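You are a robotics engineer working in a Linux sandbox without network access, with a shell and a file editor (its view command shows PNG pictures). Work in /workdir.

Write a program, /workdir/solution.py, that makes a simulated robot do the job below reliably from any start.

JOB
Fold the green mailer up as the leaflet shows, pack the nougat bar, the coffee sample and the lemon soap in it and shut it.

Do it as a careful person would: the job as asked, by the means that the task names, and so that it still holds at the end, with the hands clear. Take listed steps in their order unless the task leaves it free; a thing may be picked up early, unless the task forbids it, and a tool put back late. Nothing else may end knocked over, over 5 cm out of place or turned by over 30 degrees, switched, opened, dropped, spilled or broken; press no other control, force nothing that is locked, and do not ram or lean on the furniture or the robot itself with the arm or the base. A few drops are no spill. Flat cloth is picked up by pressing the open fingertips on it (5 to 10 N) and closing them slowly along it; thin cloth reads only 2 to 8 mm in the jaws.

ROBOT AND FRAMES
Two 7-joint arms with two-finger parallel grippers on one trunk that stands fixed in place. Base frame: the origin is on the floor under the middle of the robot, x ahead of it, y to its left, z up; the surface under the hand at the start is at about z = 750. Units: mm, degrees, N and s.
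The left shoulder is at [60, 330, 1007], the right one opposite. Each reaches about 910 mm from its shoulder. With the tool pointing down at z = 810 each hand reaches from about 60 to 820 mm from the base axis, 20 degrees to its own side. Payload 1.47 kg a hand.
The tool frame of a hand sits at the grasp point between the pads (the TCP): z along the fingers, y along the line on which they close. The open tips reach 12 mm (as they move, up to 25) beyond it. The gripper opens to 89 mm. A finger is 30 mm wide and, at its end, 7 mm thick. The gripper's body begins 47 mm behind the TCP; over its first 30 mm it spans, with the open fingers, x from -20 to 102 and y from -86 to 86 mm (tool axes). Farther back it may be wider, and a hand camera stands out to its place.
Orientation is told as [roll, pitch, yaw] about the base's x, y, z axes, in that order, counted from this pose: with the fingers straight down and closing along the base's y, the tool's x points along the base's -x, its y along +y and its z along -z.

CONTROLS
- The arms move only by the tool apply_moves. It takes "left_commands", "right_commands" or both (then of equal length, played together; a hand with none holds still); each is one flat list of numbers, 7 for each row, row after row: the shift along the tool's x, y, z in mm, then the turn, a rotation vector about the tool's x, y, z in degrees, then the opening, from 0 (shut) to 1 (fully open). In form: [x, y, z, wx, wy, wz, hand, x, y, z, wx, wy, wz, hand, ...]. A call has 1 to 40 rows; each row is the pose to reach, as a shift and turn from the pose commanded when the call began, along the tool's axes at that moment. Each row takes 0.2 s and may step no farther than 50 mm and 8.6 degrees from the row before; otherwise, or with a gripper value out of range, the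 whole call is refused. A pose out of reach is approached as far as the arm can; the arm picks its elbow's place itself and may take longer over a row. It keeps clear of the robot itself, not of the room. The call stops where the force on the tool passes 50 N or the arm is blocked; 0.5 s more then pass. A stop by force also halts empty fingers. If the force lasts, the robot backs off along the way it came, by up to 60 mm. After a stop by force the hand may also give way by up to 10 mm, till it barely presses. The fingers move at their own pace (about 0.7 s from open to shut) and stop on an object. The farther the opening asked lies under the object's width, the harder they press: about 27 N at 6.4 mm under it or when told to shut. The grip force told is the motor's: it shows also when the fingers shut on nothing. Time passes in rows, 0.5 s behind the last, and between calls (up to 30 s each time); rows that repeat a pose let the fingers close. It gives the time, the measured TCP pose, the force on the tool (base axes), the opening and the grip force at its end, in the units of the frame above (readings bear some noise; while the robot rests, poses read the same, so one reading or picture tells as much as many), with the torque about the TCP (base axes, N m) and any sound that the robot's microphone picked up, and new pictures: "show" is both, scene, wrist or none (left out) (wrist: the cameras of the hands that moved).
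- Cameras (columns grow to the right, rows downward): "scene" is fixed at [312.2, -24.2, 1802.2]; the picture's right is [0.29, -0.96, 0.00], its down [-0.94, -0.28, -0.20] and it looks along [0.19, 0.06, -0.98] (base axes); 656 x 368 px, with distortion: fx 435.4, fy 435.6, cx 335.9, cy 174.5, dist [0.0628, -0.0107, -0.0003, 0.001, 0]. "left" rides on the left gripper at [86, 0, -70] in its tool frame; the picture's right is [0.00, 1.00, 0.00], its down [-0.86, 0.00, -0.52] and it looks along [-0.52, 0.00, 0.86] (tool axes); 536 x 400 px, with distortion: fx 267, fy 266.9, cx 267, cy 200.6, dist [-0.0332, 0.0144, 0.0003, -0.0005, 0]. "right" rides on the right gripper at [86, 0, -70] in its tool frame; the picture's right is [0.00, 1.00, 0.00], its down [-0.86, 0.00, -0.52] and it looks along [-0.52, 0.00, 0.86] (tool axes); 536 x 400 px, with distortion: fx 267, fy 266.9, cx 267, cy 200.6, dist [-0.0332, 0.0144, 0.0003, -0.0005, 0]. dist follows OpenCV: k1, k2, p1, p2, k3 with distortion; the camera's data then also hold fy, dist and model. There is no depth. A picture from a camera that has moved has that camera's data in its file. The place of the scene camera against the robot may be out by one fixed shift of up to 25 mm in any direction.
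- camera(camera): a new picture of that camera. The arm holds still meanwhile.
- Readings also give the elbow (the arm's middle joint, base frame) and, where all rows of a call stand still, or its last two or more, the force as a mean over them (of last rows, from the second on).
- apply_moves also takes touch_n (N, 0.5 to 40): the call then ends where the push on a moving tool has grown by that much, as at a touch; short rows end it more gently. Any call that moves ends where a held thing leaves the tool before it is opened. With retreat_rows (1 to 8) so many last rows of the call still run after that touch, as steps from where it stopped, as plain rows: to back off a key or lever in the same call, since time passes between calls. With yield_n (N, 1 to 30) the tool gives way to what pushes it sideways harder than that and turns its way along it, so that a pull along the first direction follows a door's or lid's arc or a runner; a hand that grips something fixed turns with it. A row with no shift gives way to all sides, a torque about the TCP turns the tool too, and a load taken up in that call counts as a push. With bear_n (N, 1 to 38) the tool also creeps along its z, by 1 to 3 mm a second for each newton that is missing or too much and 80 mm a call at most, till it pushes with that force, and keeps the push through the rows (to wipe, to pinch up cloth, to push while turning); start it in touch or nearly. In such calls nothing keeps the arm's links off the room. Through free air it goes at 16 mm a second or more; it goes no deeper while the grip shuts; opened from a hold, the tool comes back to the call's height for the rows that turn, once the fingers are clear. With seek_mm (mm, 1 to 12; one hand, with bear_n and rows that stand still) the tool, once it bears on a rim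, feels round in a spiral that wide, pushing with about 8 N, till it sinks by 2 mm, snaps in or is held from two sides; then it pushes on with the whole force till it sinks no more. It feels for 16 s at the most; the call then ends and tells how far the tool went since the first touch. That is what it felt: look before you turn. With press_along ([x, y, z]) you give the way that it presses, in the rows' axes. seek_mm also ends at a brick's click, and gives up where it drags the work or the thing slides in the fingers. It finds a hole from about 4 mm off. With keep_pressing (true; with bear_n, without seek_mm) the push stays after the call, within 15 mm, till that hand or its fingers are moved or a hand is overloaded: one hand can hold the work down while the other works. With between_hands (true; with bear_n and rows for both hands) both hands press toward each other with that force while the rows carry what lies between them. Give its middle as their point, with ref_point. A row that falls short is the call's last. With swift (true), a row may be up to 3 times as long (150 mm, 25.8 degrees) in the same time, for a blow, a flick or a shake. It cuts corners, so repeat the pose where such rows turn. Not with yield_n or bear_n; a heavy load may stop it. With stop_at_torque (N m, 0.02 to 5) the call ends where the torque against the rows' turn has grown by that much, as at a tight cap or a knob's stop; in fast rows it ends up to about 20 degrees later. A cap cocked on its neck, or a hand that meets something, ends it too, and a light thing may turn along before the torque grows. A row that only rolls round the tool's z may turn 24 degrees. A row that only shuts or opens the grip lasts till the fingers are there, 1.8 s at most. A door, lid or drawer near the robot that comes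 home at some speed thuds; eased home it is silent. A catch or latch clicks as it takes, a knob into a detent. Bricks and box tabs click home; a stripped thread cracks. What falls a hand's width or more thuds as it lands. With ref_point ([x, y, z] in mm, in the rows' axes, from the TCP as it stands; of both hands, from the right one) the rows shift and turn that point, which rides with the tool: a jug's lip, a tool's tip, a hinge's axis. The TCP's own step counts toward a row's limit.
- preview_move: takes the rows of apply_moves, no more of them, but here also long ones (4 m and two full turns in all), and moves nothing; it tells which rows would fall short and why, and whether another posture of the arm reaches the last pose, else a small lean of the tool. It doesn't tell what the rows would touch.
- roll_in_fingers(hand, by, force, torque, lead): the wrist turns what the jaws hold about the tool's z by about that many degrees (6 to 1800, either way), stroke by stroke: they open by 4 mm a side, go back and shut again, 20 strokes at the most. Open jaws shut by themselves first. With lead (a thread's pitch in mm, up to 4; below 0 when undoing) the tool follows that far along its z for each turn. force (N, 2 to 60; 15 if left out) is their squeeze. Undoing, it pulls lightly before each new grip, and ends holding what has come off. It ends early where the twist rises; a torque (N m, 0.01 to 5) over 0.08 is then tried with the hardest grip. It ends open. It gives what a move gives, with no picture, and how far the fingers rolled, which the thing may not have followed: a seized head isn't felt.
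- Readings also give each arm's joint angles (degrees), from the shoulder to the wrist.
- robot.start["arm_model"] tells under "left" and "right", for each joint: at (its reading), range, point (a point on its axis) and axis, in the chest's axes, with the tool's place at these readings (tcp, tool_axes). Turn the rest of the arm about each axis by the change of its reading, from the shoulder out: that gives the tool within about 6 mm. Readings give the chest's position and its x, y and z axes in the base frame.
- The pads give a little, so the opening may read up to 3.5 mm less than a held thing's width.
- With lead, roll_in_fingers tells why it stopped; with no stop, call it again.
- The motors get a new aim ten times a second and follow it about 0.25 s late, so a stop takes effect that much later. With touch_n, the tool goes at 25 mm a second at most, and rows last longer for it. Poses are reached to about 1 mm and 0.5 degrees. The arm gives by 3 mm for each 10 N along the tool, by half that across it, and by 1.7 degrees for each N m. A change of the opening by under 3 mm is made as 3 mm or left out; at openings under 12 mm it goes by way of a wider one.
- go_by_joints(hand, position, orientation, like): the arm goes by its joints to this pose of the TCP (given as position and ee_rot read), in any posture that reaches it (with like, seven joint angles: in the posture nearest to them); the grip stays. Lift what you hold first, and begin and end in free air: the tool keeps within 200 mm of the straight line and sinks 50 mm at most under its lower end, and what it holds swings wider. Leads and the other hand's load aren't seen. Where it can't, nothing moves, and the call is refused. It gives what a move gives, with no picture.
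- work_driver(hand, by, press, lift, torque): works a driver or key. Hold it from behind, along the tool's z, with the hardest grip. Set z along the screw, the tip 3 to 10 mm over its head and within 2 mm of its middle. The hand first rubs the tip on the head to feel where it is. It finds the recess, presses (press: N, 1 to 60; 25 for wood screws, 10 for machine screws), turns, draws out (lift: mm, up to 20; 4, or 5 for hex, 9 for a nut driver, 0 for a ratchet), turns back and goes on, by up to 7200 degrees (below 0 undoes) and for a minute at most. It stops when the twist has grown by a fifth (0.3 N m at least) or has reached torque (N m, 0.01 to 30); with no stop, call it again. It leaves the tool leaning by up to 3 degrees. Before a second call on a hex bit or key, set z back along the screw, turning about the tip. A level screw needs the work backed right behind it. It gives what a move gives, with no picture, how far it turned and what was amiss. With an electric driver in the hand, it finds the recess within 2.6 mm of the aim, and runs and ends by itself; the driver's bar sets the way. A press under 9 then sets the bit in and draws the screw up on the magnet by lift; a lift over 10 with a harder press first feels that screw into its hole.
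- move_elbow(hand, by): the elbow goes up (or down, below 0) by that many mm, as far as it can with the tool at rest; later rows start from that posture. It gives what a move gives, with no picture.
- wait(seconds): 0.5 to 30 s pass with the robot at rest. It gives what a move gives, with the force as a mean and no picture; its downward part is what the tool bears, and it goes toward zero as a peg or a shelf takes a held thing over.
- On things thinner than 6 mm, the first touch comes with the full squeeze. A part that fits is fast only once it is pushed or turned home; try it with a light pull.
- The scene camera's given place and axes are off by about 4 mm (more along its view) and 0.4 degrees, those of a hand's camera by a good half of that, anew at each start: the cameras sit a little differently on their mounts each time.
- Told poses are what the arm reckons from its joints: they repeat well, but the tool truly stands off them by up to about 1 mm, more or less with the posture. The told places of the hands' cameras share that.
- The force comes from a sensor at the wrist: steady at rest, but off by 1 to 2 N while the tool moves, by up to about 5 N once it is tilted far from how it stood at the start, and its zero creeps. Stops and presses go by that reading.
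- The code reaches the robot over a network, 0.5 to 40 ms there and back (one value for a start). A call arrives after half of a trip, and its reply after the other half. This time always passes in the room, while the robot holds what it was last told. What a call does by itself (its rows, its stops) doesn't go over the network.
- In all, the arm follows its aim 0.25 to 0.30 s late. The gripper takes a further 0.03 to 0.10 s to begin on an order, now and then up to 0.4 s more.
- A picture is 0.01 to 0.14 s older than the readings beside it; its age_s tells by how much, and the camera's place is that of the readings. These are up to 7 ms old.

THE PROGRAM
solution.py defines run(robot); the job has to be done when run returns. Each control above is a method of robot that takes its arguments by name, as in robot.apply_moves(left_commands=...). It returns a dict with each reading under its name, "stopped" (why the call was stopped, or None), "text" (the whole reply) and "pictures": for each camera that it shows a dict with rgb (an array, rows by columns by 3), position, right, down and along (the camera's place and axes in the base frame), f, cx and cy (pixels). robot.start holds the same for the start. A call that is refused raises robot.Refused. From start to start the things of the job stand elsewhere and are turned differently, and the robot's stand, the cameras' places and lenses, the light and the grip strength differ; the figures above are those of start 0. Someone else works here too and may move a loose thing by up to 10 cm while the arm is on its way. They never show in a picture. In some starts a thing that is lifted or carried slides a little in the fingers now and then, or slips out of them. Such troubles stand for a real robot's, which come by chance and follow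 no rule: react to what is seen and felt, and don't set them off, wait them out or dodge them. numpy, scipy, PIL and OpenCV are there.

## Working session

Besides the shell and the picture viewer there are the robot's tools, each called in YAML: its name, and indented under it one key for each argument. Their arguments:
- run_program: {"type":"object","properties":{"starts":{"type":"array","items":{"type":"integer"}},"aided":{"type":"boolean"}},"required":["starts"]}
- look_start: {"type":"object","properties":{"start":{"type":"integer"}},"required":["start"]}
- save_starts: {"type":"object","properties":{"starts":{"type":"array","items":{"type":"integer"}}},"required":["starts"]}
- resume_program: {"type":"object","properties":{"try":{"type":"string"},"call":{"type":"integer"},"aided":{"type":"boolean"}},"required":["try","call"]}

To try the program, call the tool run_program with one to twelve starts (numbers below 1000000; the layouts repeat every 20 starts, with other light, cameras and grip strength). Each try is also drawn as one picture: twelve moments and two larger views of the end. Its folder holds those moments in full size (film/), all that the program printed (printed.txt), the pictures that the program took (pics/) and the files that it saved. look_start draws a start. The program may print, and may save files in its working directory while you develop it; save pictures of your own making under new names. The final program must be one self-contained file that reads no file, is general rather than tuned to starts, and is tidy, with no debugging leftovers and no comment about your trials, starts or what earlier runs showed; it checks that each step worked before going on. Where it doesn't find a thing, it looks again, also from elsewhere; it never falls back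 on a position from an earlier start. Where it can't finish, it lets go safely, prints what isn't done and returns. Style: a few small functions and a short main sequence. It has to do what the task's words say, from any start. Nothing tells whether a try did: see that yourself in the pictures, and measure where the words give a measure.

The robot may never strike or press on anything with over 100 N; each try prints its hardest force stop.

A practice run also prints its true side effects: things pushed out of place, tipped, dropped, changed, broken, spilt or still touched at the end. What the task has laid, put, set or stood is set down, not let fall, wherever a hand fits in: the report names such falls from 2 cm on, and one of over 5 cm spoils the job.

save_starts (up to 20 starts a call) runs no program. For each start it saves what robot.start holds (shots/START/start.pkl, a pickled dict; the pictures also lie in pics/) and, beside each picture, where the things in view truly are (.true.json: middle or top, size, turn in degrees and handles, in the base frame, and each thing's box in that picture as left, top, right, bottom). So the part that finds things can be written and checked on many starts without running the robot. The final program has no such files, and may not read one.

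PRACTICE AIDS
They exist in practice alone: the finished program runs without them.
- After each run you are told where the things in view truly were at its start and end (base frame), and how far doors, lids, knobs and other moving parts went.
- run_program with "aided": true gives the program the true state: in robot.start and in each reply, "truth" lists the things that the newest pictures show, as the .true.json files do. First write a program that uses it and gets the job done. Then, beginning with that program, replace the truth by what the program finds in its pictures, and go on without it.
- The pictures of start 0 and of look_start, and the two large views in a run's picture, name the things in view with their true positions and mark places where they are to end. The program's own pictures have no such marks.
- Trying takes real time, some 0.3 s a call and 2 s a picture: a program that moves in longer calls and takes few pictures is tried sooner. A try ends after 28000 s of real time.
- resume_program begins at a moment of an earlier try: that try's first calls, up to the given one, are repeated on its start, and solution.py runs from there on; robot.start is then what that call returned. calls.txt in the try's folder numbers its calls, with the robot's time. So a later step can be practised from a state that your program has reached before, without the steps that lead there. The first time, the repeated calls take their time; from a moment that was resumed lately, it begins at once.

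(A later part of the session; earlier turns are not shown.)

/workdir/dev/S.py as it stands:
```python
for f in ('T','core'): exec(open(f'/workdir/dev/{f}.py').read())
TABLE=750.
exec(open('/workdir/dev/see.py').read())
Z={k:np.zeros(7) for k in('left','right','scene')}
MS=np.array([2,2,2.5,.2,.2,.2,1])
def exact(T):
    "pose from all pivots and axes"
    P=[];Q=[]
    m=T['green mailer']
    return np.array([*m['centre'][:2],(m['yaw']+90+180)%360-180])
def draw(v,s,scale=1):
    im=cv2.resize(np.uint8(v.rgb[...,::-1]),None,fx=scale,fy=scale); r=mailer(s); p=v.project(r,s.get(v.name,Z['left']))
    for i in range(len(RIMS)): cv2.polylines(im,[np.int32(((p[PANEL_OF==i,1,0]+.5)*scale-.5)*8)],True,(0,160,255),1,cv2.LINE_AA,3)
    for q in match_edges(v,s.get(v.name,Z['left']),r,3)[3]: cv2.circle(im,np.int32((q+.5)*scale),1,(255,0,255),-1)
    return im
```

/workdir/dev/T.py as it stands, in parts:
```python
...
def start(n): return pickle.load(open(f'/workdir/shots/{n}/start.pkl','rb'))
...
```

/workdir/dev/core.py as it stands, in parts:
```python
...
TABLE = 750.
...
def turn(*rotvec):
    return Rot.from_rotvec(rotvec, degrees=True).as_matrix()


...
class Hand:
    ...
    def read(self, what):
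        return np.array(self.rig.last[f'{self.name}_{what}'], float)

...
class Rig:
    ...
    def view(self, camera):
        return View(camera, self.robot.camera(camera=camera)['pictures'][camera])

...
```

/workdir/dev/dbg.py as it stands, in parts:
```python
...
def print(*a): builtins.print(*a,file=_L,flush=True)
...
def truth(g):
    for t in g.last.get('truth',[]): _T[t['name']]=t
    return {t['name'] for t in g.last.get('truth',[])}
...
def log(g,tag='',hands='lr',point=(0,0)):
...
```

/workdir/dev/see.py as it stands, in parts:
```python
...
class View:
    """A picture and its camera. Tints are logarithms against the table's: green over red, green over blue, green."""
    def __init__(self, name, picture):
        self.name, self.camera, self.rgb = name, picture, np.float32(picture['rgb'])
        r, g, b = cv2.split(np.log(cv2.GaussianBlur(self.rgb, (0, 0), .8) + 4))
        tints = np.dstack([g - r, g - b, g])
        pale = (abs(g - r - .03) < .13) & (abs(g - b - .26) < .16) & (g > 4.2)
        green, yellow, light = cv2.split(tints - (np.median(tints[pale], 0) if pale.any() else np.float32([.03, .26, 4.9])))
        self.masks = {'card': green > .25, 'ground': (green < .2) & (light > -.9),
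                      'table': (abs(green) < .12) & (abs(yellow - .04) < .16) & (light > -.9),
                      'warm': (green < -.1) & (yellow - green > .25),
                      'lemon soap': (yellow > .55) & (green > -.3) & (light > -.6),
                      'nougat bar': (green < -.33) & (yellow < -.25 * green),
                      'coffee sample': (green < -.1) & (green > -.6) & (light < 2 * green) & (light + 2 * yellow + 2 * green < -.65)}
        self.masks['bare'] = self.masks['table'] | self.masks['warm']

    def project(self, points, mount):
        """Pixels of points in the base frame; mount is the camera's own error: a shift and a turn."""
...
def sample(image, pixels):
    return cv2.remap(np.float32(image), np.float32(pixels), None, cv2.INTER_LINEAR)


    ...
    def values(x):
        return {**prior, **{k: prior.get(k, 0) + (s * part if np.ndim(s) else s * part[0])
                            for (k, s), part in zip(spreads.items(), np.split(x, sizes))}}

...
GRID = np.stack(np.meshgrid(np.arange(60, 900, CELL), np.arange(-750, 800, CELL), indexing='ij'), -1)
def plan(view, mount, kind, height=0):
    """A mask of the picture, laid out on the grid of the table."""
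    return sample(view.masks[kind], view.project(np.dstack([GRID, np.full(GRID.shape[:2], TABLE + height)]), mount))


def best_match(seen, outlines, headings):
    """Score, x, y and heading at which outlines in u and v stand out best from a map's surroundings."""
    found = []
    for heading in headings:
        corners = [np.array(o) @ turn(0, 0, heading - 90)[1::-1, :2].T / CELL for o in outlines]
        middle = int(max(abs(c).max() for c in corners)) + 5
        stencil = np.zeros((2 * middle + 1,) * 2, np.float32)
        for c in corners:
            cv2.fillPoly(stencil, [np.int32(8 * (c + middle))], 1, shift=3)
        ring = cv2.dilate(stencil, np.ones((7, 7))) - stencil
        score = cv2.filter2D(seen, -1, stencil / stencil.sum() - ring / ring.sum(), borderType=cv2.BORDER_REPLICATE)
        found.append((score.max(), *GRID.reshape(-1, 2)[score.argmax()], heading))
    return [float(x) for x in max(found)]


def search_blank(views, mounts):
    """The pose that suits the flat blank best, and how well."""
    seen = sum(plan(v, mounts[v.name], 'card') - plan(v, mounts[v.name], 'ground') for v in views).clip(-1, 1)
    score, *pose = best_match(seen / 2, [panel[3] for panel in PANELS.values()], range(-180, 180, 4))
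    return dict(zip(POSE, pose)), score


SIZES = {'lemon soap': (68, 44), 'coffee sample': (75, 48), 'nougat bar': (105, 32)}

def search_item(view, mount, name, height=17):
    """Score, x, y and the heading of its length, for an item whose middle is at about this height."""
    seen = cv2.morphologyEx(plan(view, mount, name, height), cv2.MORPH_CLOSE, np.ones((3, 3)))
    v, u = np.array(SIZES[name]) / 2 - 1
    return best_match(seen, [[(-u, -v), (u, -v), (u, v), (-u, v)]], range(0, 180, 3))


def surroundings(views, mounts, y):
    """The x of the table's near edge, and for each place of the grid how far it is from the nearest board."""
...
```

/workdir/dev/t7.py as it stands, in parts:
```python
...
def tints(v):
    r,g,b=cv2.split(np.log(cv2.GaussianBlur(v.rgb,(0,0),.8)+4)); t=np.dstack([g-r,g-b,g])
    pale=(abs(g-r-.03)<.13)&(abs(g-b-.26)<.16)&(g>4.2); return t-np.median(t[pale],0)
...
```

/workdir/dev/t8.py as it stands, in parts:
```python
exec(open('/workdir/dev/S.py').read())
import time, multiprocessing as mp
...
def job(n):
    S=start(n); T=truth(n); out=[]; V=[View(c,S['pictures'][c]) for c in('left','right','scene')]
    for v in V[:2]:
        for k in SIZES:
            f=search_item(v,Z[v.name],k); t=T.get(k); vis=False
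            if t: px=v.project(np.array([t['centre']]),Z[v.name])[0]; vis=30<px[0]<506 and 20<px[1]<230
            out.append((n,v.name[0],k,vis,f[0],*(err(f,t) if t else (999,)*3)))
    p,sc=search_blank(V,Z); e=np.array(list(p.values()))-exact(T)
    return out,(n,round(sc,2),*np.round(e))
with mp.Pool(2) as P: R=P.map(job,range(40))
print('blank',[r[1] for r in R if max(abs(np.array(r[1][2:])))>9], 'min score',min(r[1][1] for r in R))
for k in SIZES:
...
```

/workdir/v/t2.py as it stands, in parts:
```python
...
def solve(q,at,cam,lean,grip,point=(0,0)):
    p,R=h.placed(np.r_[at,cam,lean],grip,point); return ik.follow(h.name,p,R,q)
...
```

View /workdir/start0/pics/000_scene.png

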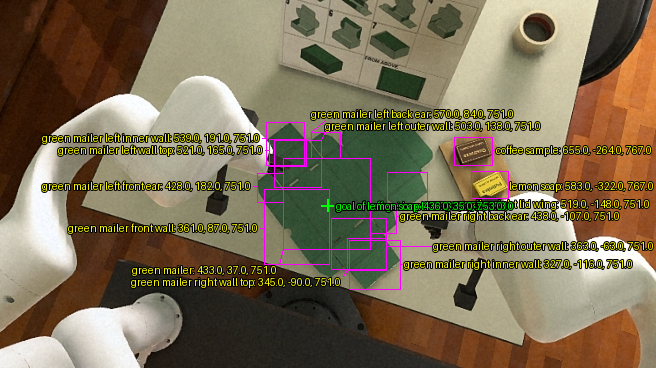

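```bash
cd /workdir && cat > dev/t9.py <<'E'
exec(open('/workdir/dev/S.py').read())
ims=[]
for n in (0,1,2,3,4,5,6,7,8,9,10,11):
    S=start(n); T=truth(n); v=View('right',S['pictures']['right'])
    f=search_item(v,Z['right'],'coffee sample'); im=np.uint8(v.rgb[...,::-1]).copy()
    m=v.masks['coffee sample']; im[m]=im[m]//2+np.uint8([127,0,127])
    p=v.project(np.array([[f[1],f[2],767.]]),Z['right'])[0]; cv2.circle(im,np.int32(p),12,(0,255,255),2)
    cv2.putText(im,f'{n} {f[0]:.2f}',(5,25),0,.8,(255,255,255),2); ims.append(cv2.resize(im,None,fx=.7,fy=.7))
cv2.imwrite('v/a.png',np.vstack([np.hstack(ims[i:i+4]) for i in (0,4,8)]))
E
python3 dev/t9.py
```

```text
(no output)
```

View /workdir/v/a.png

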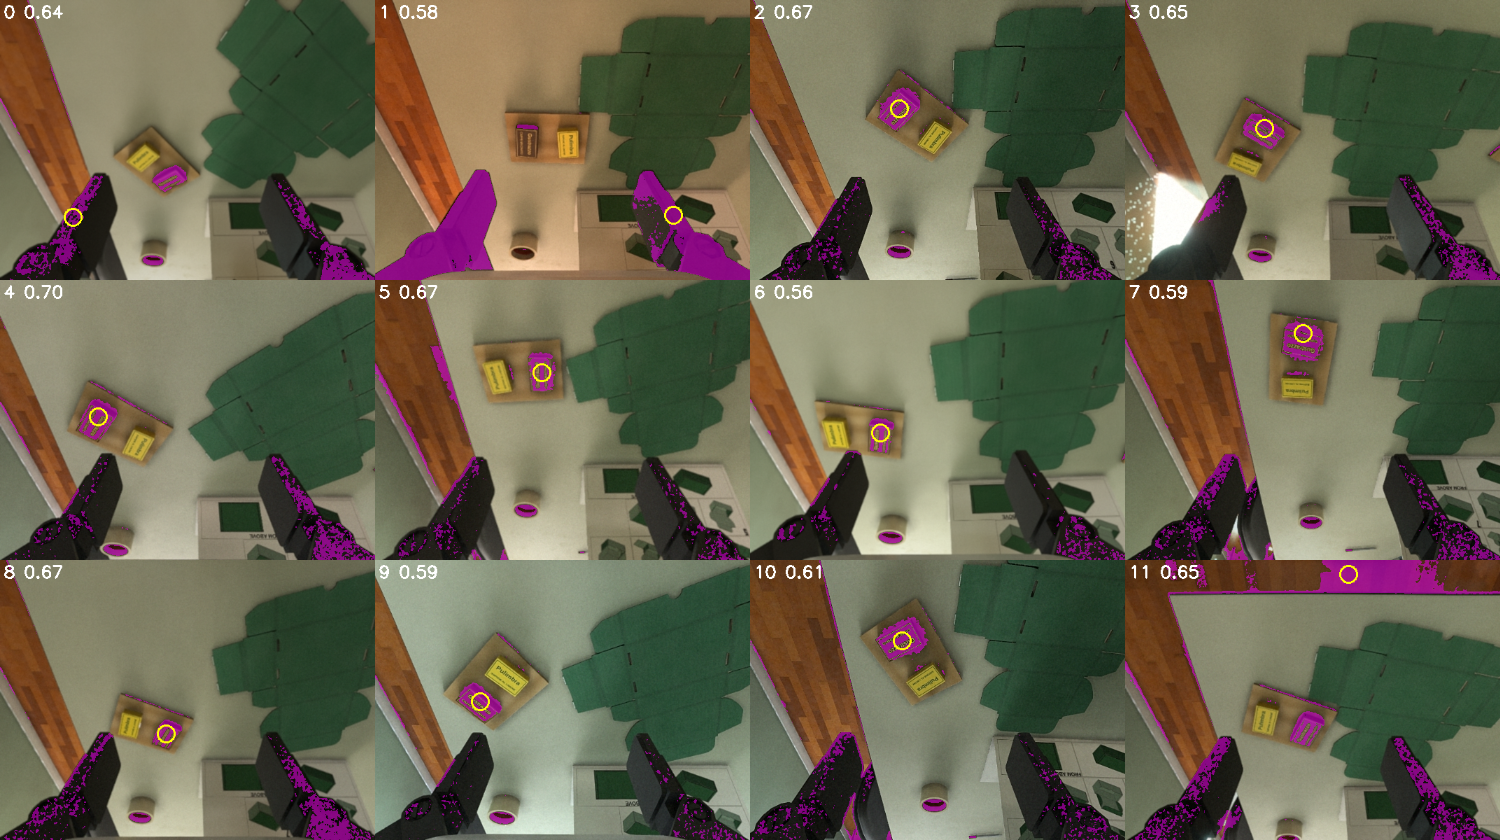

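```bash
cd /workdir && cat dev/T.py; cat > dev/t10.py <<'E'
exec(open('/workdir/dev/S.py').read())
np.set_printoptions(precision=2,suppress=True,linewidth=200)
rows=[]
for n in range(40):
    S=start(n); T=truth(n); o=f'{n:2d}'
    for c in('left','right','scene'):
        v=View(c,S['pictures'][c]); r,g,b=cv2.split(np.log(cv2.GaussianBlur(v.rgb,(0,0),.8)+4)); t=np.dstack([g-r,g-b,g])
        pale = (abs(g - r - .03) < .13) & (abs(g - b - .26) < .16) & (g > 4.2)
        ref=np.median(t[pale],0)
        # table by geometry
        P=np.array([[x,y,750.] for x in range(380,680,15) for y in range(-560,560,15)]); px=v.project(P,Z[c]); ok=(px[:,0]>3)&(px[:,0]<v.rgb.shape[1]-3)&(px[:,1]>3)&(px[:,1]<(240 if c!='scene' else 360))
        s=sample(t,px[ok][None])[0]; bl=s[:,2]-s[:,1]; s=s[bl>np.quantile(bl,.6)]
        if c!='scene': o+=f' | {ref} {np.quantile(s[:,0],[.05,.5,.95])} {np.quantile(s[:,1],[.05,.5,.95])}'
        if c!='scene': rows.append((n,c,abs(np.median(s,0)-ref)[:2].max(),ref,np.quantile(s,[.05,.5,.95],axis=0)))
for r in sorted(rows,key=lambda r:-r[2])[:8]: print(r[0],r[1],r[3],r[4][:,0],r[4][:,1],r[4][:,2])
M=np.array([r[4][1] for r in rows]); print(np.quantile(M,[0,.05,.25,.5,.75,.95,1],axis=0).T)
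E
python3 dev/t10.py
```

```text
import json,glob,sys,cv2,pickle,numpy as np
np.set_printoptions(suppress=True,precision=2,linewidth=200)
def truth(n):
    T={}
    for f in glob.glob(f'/workdir/shots/{n}/pics/*.true.json'):
        t=json.load(open(f))
        for x in (t if isinstance(t,list) else t['things']): T[x['name']]=x
    return T
def start(n): return pickle.load(open(f'/workdir/shots/{n}/start.pkl','rb'))
def load(f):
    c=json.load(open(f.replace('.png','.json'))); c['rgb']=cv2.imread(f)[...,::-1].copy(); return c
1 right [-0.07  0.36  4.45] [-0.3  -0.19 -0.16] [0.32 0.34 0.42] [4.69 4.96 5.04]
22 left [0.04 0.18 5.08] [-0.13  0.04  0.07] [0.13 0.15 0.37] [4.94 5.25 5.5 ]
38 left [0.03 0.16 5.19] [0.02 0.04 0.07] [0.12 0.19 0.24] [5.03 5.12 5.43]
23 left [0.02 0.2  5.02] [-0.    0.02  0.2 ] [0.15 0.22 0.31] [4.82 4.99 5.27]
32 left [-0.02  0.2   5.01] [-0.24 -0.03  0.12] [0.19 0.23 0.46] [4.62 4.89 5.01]
33 left [-0.02  0.25  4.85] [-0.17 -0.01  0.05] [0.2  0.27 0.44] [4.6  4.76 5.09]
19 left [-0.03  0.21  4.9 ] [-0.22 -0.03  0.06] [0.19 0.23 0.42] [4.67 4.86 5.19]
31 right [-0.    0.23  5.11] [-0.18 -0.01  0.04] [0.21 0.24 0.44] [4.77 5.1  5.24]
[[-0.19 -0.05 -0.03 -0.    0.02  0.05  0.08]
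 [ 0.12  0.15  0.19  0.22  0.24  0.28  0.34]
 [ 4.71  4.81  4.9   4.98  5.06  5.17  5.25]]
```

```bash
cd /workdir && python3 - <<'E'
import cv2,numpy as np
a=[cv2.imread(f'shots/1/pics/000_{c}.png') for c in('left','right','scene')]
a=[cv2.resize(i,(int(i.shape[1]*400/i.shape[0]),400)) for i in a]
b=[cv2.imread(f'runs/063_start15/pics/{c}.png') for c in('088_right','093_right','095_right')]
top=np.hstack(a); bot=np.hstack(b); bot=np.pad(bot,((0,0),(0,top.shape[1]-bot.shape[1]),(0,0)))
cv2.imwrite('v/a.png',np.vstack([top,bot]))
E
```

```text
(no output)
```

View /workdir/v/a.png

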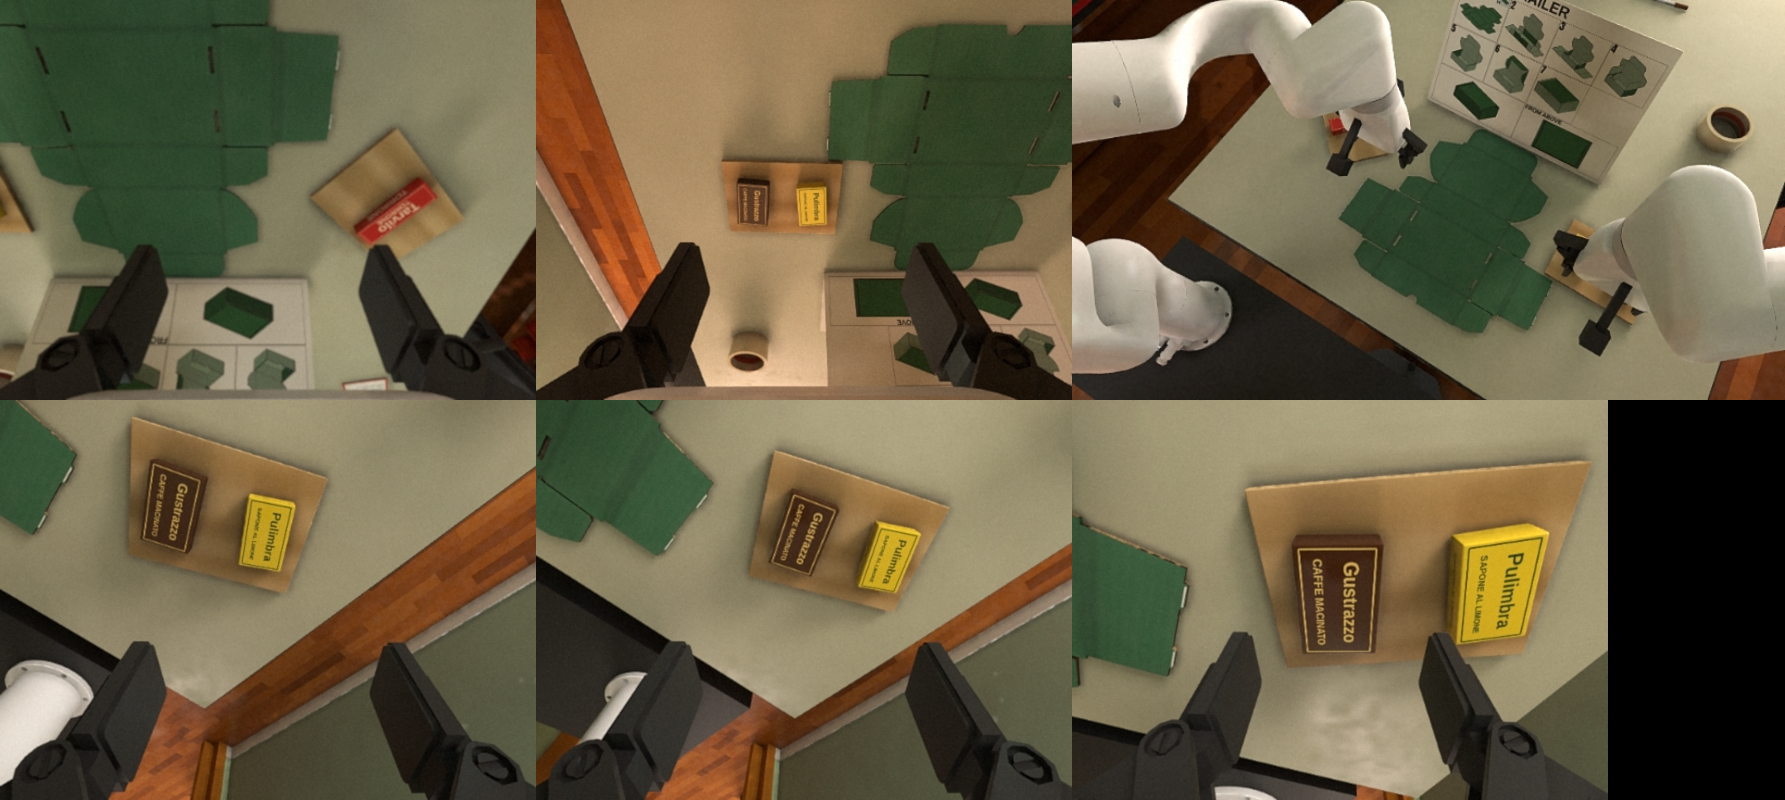

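```bash
cd /workdir && python3 - <<'E'
s=open('dev/see.py').read()
s=s.replace("""        pale = (abs(g - r - .03) < .13) & (abs(g - b - .26) < .16) & (g > 4.2)
        green, yellow, light = cv2.split(tints - (np.median(tints[pale], 0) if pale.any() else np.float32([.03, .26, 4.9])))
""","""        table, samples = np.float32([0, .23, 4.95]), tints[::4, ::4].reshape(-1, 3)
        for _ in range(4):
            near = (abs(samples - table) < (.15, .16, .75)).all(1)
            table = np.median(samples[near], 0) if near.any() else table
        green, yellow, light = cv2.split(tints - table)
""")
s=s.replace("""'coffee sample': (green < -.1) & (green > -.6) & (light < 2 * green) & (light + 2 * yellow + 2 * green < -.65)}""",
"""'coffee sample': ((green < -.08) & (green > -.7)) * (.2 - light - yellow).clip(0, 1.3)}""")
s=s.replace("def best_match(seen, outlines, headings):","def best_match(seen, outlines, headings, zone=True):")
s=s.replace("borderType=cv2.BORDER_REPLICATE)\n","borderType=cv2.BORDER_REPLICATE) * zone\n")
s=s.replace("def search_item(view, mount, name, height=17):","def search_item(view, mount, name, zone, height=17):")
s=s.replace("range(0, 180, 3))","range(0, 180, 3), zone)")
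s=s.replace("""    seen = cv2.morphologyEx(plan(view, mount, name, height), cv2.MORPH_CLOSE, np.ones((3, 3)))
""","""    seen = cv2.morphologyEx(plan(view, mount, name, height), cv2.MORPH_CLOSE, np.ones((3, 3)))
    zone = zone & (view.project(np.dstack([GRID, np.full(zone.shape, TABLE + height)]), mount)[..., 1] < 215)
""")
open('dev/see.py','w').write(s)
s=open('dev/t8.py').read()
s=s.replace("    for v in V[:2]:","    edge,room=surroundings(V,Z,exact(T)[1]); zone=(room<110)&(GRID[...,0]>edge)\n    for v in V[:2]:").replace("Z[v.name],k)","Z[v.name],k,zone)").replace("m,name)","m,name,np.linalg.norm(GRID-t['centre'][:2],axis=2)<140)").replace("20<px[1]<230","20<px[1]<210")
s=s.replace("    p,sc=search_blank(V,Z); e=np.array(list(p.values()))-exact(T)\n    return out,(n,round(sc,2),*np.round(e))","    return out,(n,edge)")
s=s.replace("print('blank',[r[1] for r in R if max(abs(np.array(r[1][2:])))>9], 'min score',min(r[1][1] for r in R))","print([int(r[1][1]) for r in R])")
open('dev/t8.py','w').write(s)
E
time python3 dev/t8.py
```

```text
[264, 204, 210, 309, 309, 210, 258, 252, 246, 255, 210, 357, 357, 207, 309, 210, 198, 261, 204, 258, 249, 204, 207, 297, 303, 216, 267, 108, 255, 255, 210, 357, 360, 201, 306, 210, 213, 255, 219, 261]
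lemon soap 33 scores [0.01 0.02 0.06 0.58 0.76 0.87] err [ 6.84 11.09 62.  ] [ 3.28  4.32 15.42]
  false [0.32 0.35 0.35 0.37 0.43 0.45] missed []Traceback (most recent call last):
  File "/workdir/dev/t8.py", line 18, in <module>
    good=np.array([o[4:] for o in X if np.hypot(*o[5:7])<15]); print(k,len(good),'scores',np.sort(good[:,0])[[0,1,2,4,8,len(good)//2]],'err',abs(good[:,1:]).max(0),good[:,1:].std(0))
                                                                                          ~~~~~~~~~~~~~~~~~~^^^^^^^^^^^^^^^^^^^^^^^^^^
IndexError: index 8 is out of bounds for axis 0 with size 8

real	1m25.238s
user	2m42.743s
sys	0m4.491s
```

```bash
cd /workdir && cat > dev/t9.py <<'E'
exec(open('/workdir/dev/S.py').read())
ims=[]
for n in (0,1,2,3,4,5,6,7,8,9,10,11):
    S=start(n); T=truth(n); v=View('right',S['pictures']['right']); t=T['coffee sample']
    f=search_item(v,Z['right'],'coffee sample',np.linalg.norm(GRID-t['centre'][:2],axis=2)<140); im=np.uint8(v.rgb[...,::-1]).copy()
    m=v.masks['coffee sample']; im=np.uint8(np.dstack([m]*3)*190)
    p=v.project(np.array([[f[1],f[2],767.]]),Z['right'])[0]; cv2.circle(im,np.int32(p),12,(0,255,255),2)
    cv2.putText(im,f'{n} {f[0]:.2f}',(5,25),0,.8,(255,255,255),2); ims.append(cv2.resize(im,None,fx=.7,fy=.7))
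cv2.imwrite('v/a.png',np.vstack([np.hstack(ims[i:i+4]) for i in (0,4,8)]))
E
python3 dev/t9.py
```

```text
(no output)
```

View /workdir/v/a.png

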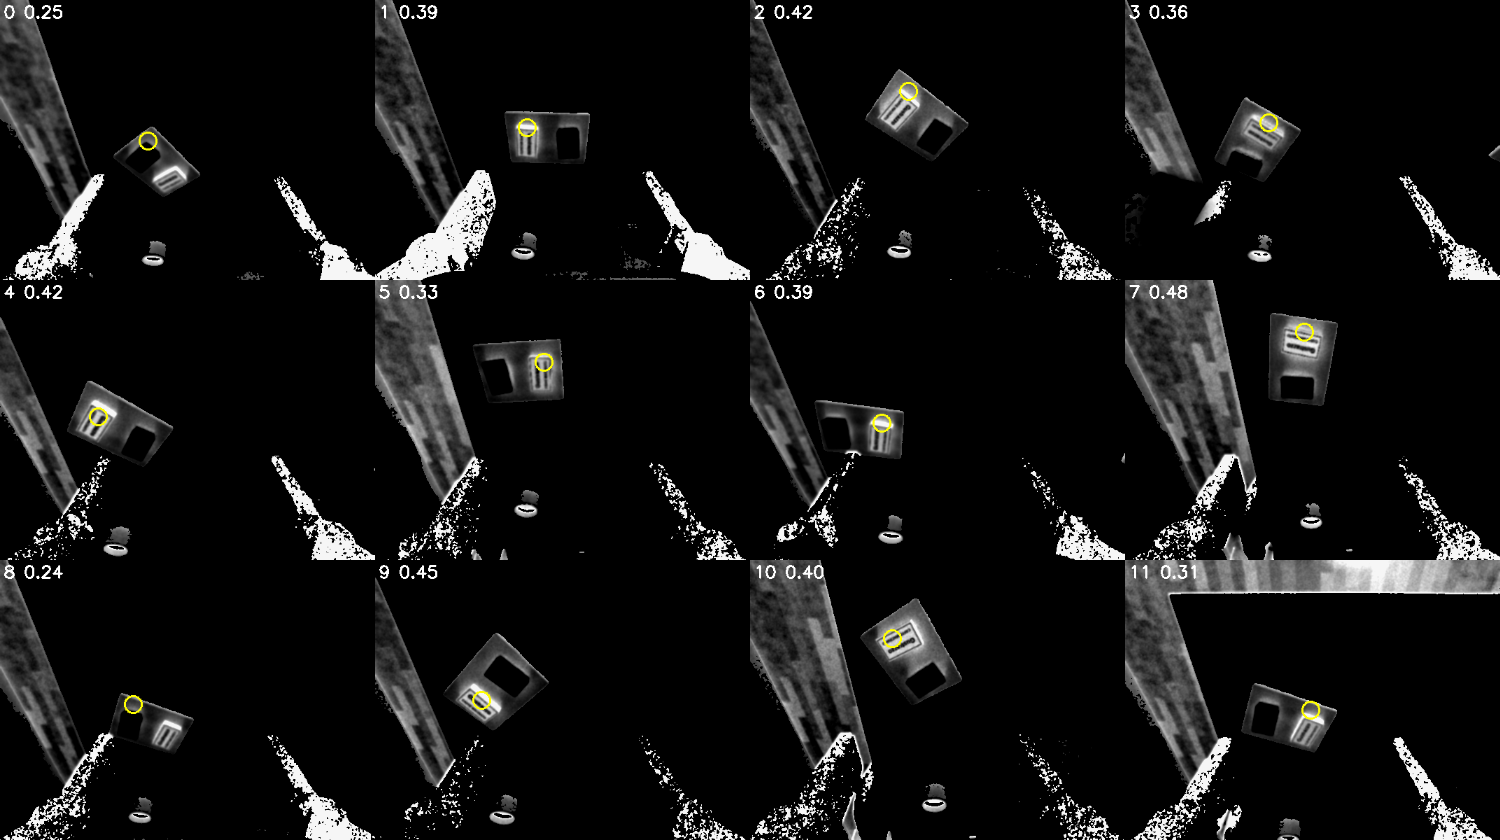

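```bash
cd /workdir && sed -i 's/        self.masks = {.card.: green > .25/        self.t = np.dstack([green, yellow, light])\n&/' dev/see.py && cat > dev/t11.py <<'E'
exec(open('/workdir/dev/S.py').read())
A=[];B=[]
for n in range(40):
    S=start(n); T=truth(n); v=View('right',S['pictures']['right']); t=T['coffee sample']
    px=v.project(np.array([t['centre']]),Z['right'])[0]
    if not(30<px[0]<506 and 20<px[1]<215): continue
    a,b=np.mgrid[-52:53:2,-40:41:2].reshape(2,-1)
    P=np.c_[a,b,0*a]@turn(0,0,t['yaw']).T+t['centre']
    ins=(abs(a)<34)&(abs(b)<21); out=(abs(a)>44)|(abs(b)>31)
    A.append(sample(v.t,v.project(P[ins]+[0,0,9],Z['right'])[None])[0]); B.append(sample(v.t,v.project(P[out],Z['right'])[None])[0])
for X in(A,B):
    print(np.quantile(np.vstack(X),[.05,.25,.5,.75,.95],axis=0).T); print(np.quantile([np.median(x,0) for x in X],[0,.1,.5,.9,1],axis=0).T)
a,b=np.vstack(A),np.vstack(B); b=b[b[:,0]<-.1]
w=np.linalg.solve(np.cov(a.T)+np.cov(b.T),a.mean(0)-b.mean(0)); w/=abs(w).max(); print(w,np.quantile(a@w,[.05,.25,.5,.75,.95]),np.quantile(b@w,[.05,.25,.5,.75,.95]))
im=np.zeros((500,1000,3),np.uint8)
for X,c in((b,(0,255,0)),(a,(255,0,255))):
    for q in X[::5]: 
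        cv2.circle(im,(int(450+q[0]*450),int(400-q[1]*400)),0,c); cv2.circle(im,(int(950+q[2]*200),int(400-q[1]*400)),0,c)
cv2.imwrite('v/a.png',im)
E
python3 dev/t11.py
```

```text
[[-0.37 -0.26 -0.21 -0.18 -0.16]
 [ 0.05  0.13  0.18  0.25  0.38]
 [-1.11 -0.88 -0.69 -0.5  -0.26]]
[[-0.36 -0.29 -0.23 -0.18 -0.16]
 [ 0.08  0.12  0.19  0.29  0.38]
 [-1.13 -0.9  -0.71 -0.59 -0.54]]
[[-0.22 -0.21 -0.19 -0.18 -0.13]
 [ 0.13  0.2   0.24  0.27  0.31]
 [-0.83 -0.57 -0.37 -0.24 -0.1 ]]
[[-0.21 -0.2  -0.19 -0.18 -0.18]
 [ 0.2   0.22  0.23  0.27  0.29]
 [-0.64 -0.52 -0.38 -0.25 -0.19]]
[-1.   -0.79 -0.14] [0.01 0.11 0.18 0.25 0.33] [0.02 0.05 0.06 0.08 0.11]
```

View /workdir/v/a.png

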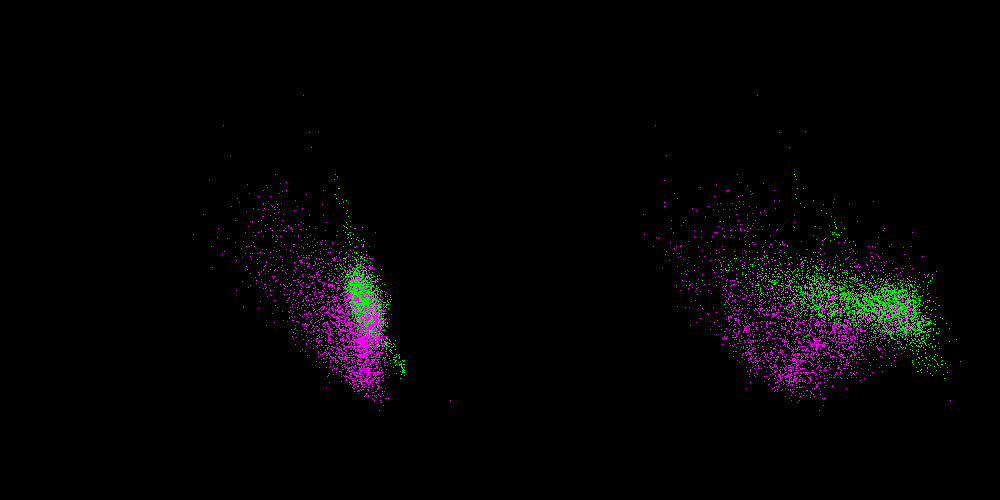

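```bash
cd /workdir && python3 - <<'E'
s=open('dev/see.py').read()
s=s.replace("((green < -.08) & (green > -.7)) * (.2 - light - yellow).clip(0, 1.3)}","(green < -.08) * (-10 * green - 8 * yellow - 1.4 * light - .8).clip(0, 1)}")
open('dev/see.py','w').write(s)
E
python3 dev/t9.py; time python3 dev/t8.py
```

```text
[264, 204, 210, 309, 309, 210, 258, 252, 246, 255, 210, 357, 357, 207, 309, 210, 198, 261, 204, 258, 249, 204, 207, 297, 303, 216, 267, 108, 255, 255, 210, 357, 360, 201, 306, 210, 213, 255, 219, 261]
lemon soap 33 scores [0.01 0.02 0.06 0.58 0.76 0.87] err [ 6.84 11.09 62.  ] [ 3.28  4.32 15.42]
  false [0.32 0.35 0.35 0.37 0.43 0.45] missed []
coffee sample 29 scores [0.51 0.54 0.55 0.55 0.58 0.6 ] err [13.32 10.89 88.  ] [ 4.85  3.13 16.57]
  false [0.7 0.7 0.7 0.7 0.7 0.7] missed [(5, 'r', 0.52), (39, 'r', 0.53)]
nougat bar 24 scores [0.5  0.53 0.58 0.64 0.75 0.79] err [12.11  5.73  6.  ] [5.03 2.11 3.25]
  false [0.55 0.6  0.61 0.64 0.67 0.69] missed [(14, 'l', 0.67)]
lem [ 0.85  1.1  -1.95 -1.  ] lem [ 0.83  1.1  -1.95 -4.  ] cof [ 0.69 -1.33 -0.48 -4.  ] cof [ 0.59 -2.6  -3.2  -4.  ] nou [ 0.88 -0.37 -2.2  -4.  ] nou [ 0.85 -6.99 -1.09 -1.  ] lem [0.84 1.21 2.92 1.  ] lem [ 0.89 -4.99  0.36  1.  ] cof [ 0.69  0.32 -1.38  1.  ] cof [ 0.65  4.45 -0.42 -2.  ] nou [ 0.89  3.16 -0.02 -3.  ] nou [0.85 6.02 0.9  0.  ] 
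real	1m28.901s
user	2m40.021s
sys	0m4.788s
```

View /workdir/v/a.png

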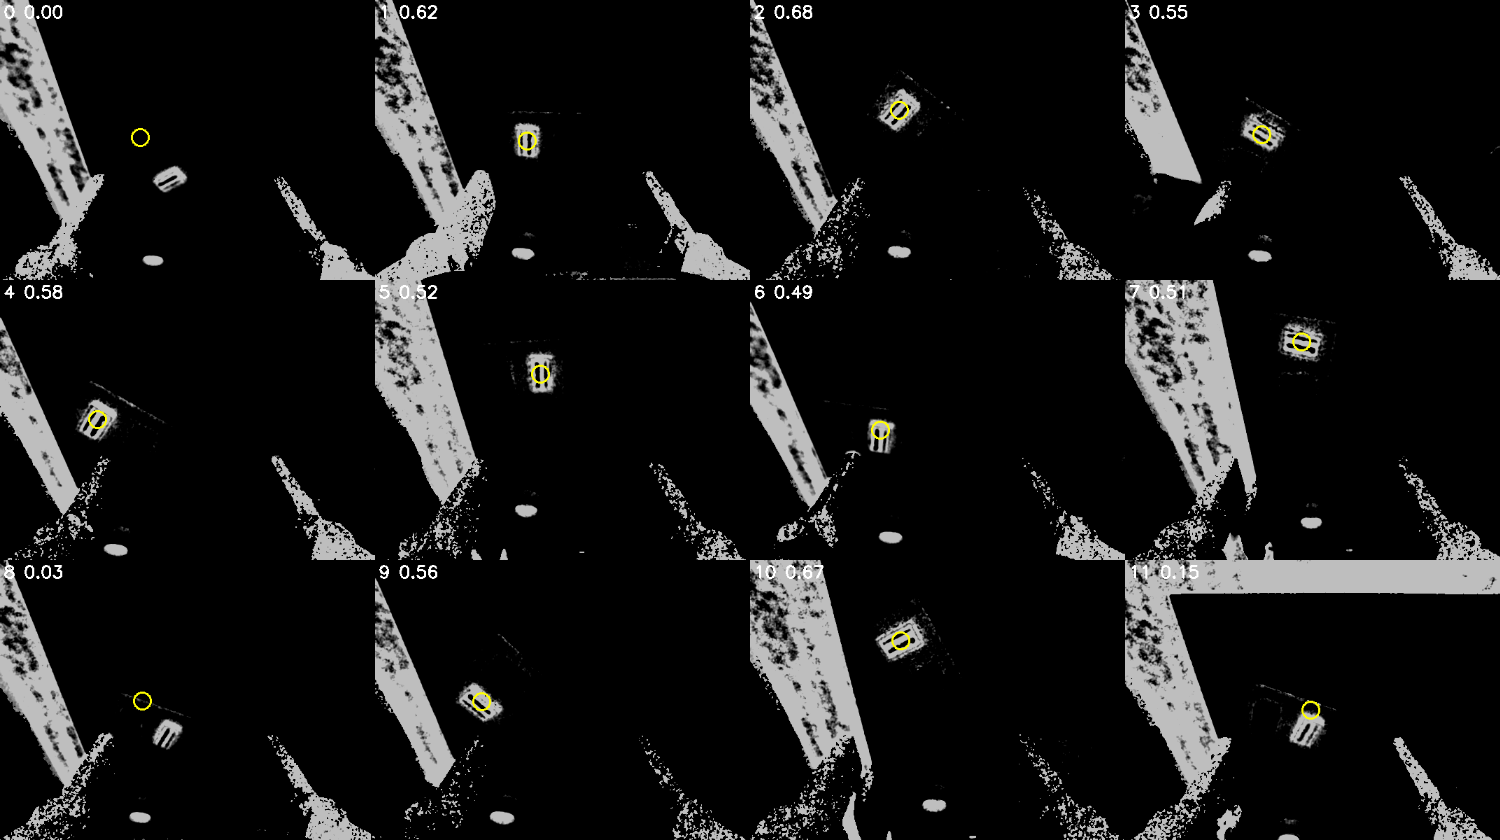

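```bash
cd /workdir && python3 - <<'E'
s=open('dev/see.py').read()
s=s.replace("        self.t = np.dstack([green, yellow, light])\n","")
s=s.replace("        self.masks['bare'] =","        self.masks['coffee sample'] *= ~self.masks['nougat bar']\n        self.masks['bare'] =")
s=s.replace("def best_match(seen, outlines, headings, zone=True):","def best_match(seen, outlines, headings, zone=True, aloof=1):")
s=s.replace("- ring / ring.sum()","- aloof * ring / ring.sum()").replace("range(0, 180, 3), zone)","range(0, 180, 3), zone, 1.6)").replace("cv2.MORPH_CLOSE, np.ones((3, 3))","cv2.MORPH_CLOSE, np.ones((5, 5))")
s=s.replace("np.array(SIZES[name]) / 2 - 1","np.array(SIZES[name]) / 2 + 1")
open('dev/see.py','w').write(s)
s=open('dev/t8.py').read()
s=s.replace("zone=(room<110)&(GRID[...,0]>edge)","zone=(GRID[...,0]>edge)&(GRID[...,0]<edge+520)").replace("if np.hypot(*o[5:7])<15]","if np.hypot(*o[5:7])<15 and o[3]]")
open('dev/t8.py','w').write(s)
E
time python3 dev/t8.py
```

```text
[264, 204, 210, 309, 309, 210, 258, 252, 246, 255, 210, 357, 357, 207, 309, 210, 198, 261, 204, 258, 249, 204, 207, 297, 303, 216, 267, 108, 255, 255, 210, 357, 360, 201, 306, 210, 213, 255, 219, 261]
lemon soap 24 scores [0.76 0.78 0.78 0.82 0.87 0.89] err [ 6.1 10.2  5. ] [2.92 3.81 2.37]
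  false [0.24 0.25 0.27 0.29 0.31 0.32] missed []
coffee sample 27 scores [0.54 0.57 0.6  0.61 0.64 0.65] err [6.73 5.02 7.  ] [3.13 2.46 3.39]
  false [0.39 0.41 0.41 0.46 0.5  0.66] missed []
nougat bar 19 scores [0.58 0.72 0.73 0.78 0.8  0.81] err [13.72  5.73  6.  ] [4.6  2.47 2.58]
  false [0.4  0.47 0.54 0.56 0.58 0.6 ] missed []
lem [ 0.91  1.1  -1.95 -1.  ] lem [ 0.9   1.1  -1.95 -1.  ] cof [ 0.75 -1.33 -0.48  2.  ] cof [ 0.52 -1.33 -0.48  2.  ] nou [ 0.92 -0.37 -2.2  -1.  ] nou [ 0.85 -4.12 -0.21 -4.  ] lem [ 0.87 -0.75  0.66  1.  ] lem [ 0.93 -4.99  0.36  1.  ] cof [ 0.73  1.91  1.17 -2.  ] cof [ 0.73 -2.23  0.21 -2.  ] nou [ 0.87  3.16 -0.02 -3.  ] nou [ 0.85  3.16 -0.02 -3.  ] 
real	1m28.314s
user	2m34.491s
sys	0m5.895s
```

```bash
cd /workdir && python3 - <<'E'
exec(open('dev/T.py').read())
T=truth(0)
for k,t in T.items():
    if not k.startswith('green mailer ') : print(t)
E
python3 - <<'E'
import cv2
im=cv2.imread('/workdir/shots/1/pics/000_scene.png'); cv2.imwrite('/workdir/v/a.png',cv2.resize(im[0:180,320:570],None,fx=4,fy=4,interpolation=cv2.INTER_CUBIC))
E
```

```text
{'name': 'green mailer', 'centre': [433.0, 37.0, 751.0], 'size': [186.0, 118.0, 3.0], 'yaw': -125.0, 'tilt': 0, 'foot_top_z': [750.0, 753.0], 'box': [85, 27, 249, 183]}
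{'name': 'nougat bar', 'centre': [454.0, 427.0, 767.0], 'size': [105.0, 32.0, 18.0], 'yaw': -165.0, 'tilt': 0, 'foot_top_z': [758.0, 776.0], 'box': [436, 92, 475, 174]}
{'name': 'coffee sample', 'centre': [655.0, -264.0, 767.0], 'size': [75.0, 48.0, 18.0], 'yaw': 125.0, 'tilt': 0, 'foot_top_z': [758.0, 776.0], 'box': [-7, 228, 45, 269]}
{'name': 'lemon soap', 'centre': [583.0, -322.0, 767.0], 'size': [68.0, 44.0, 18.0], 'yaw': 134.0, 'tilt': 0, 'foot_top_z': [758.0, 776.0]}
```

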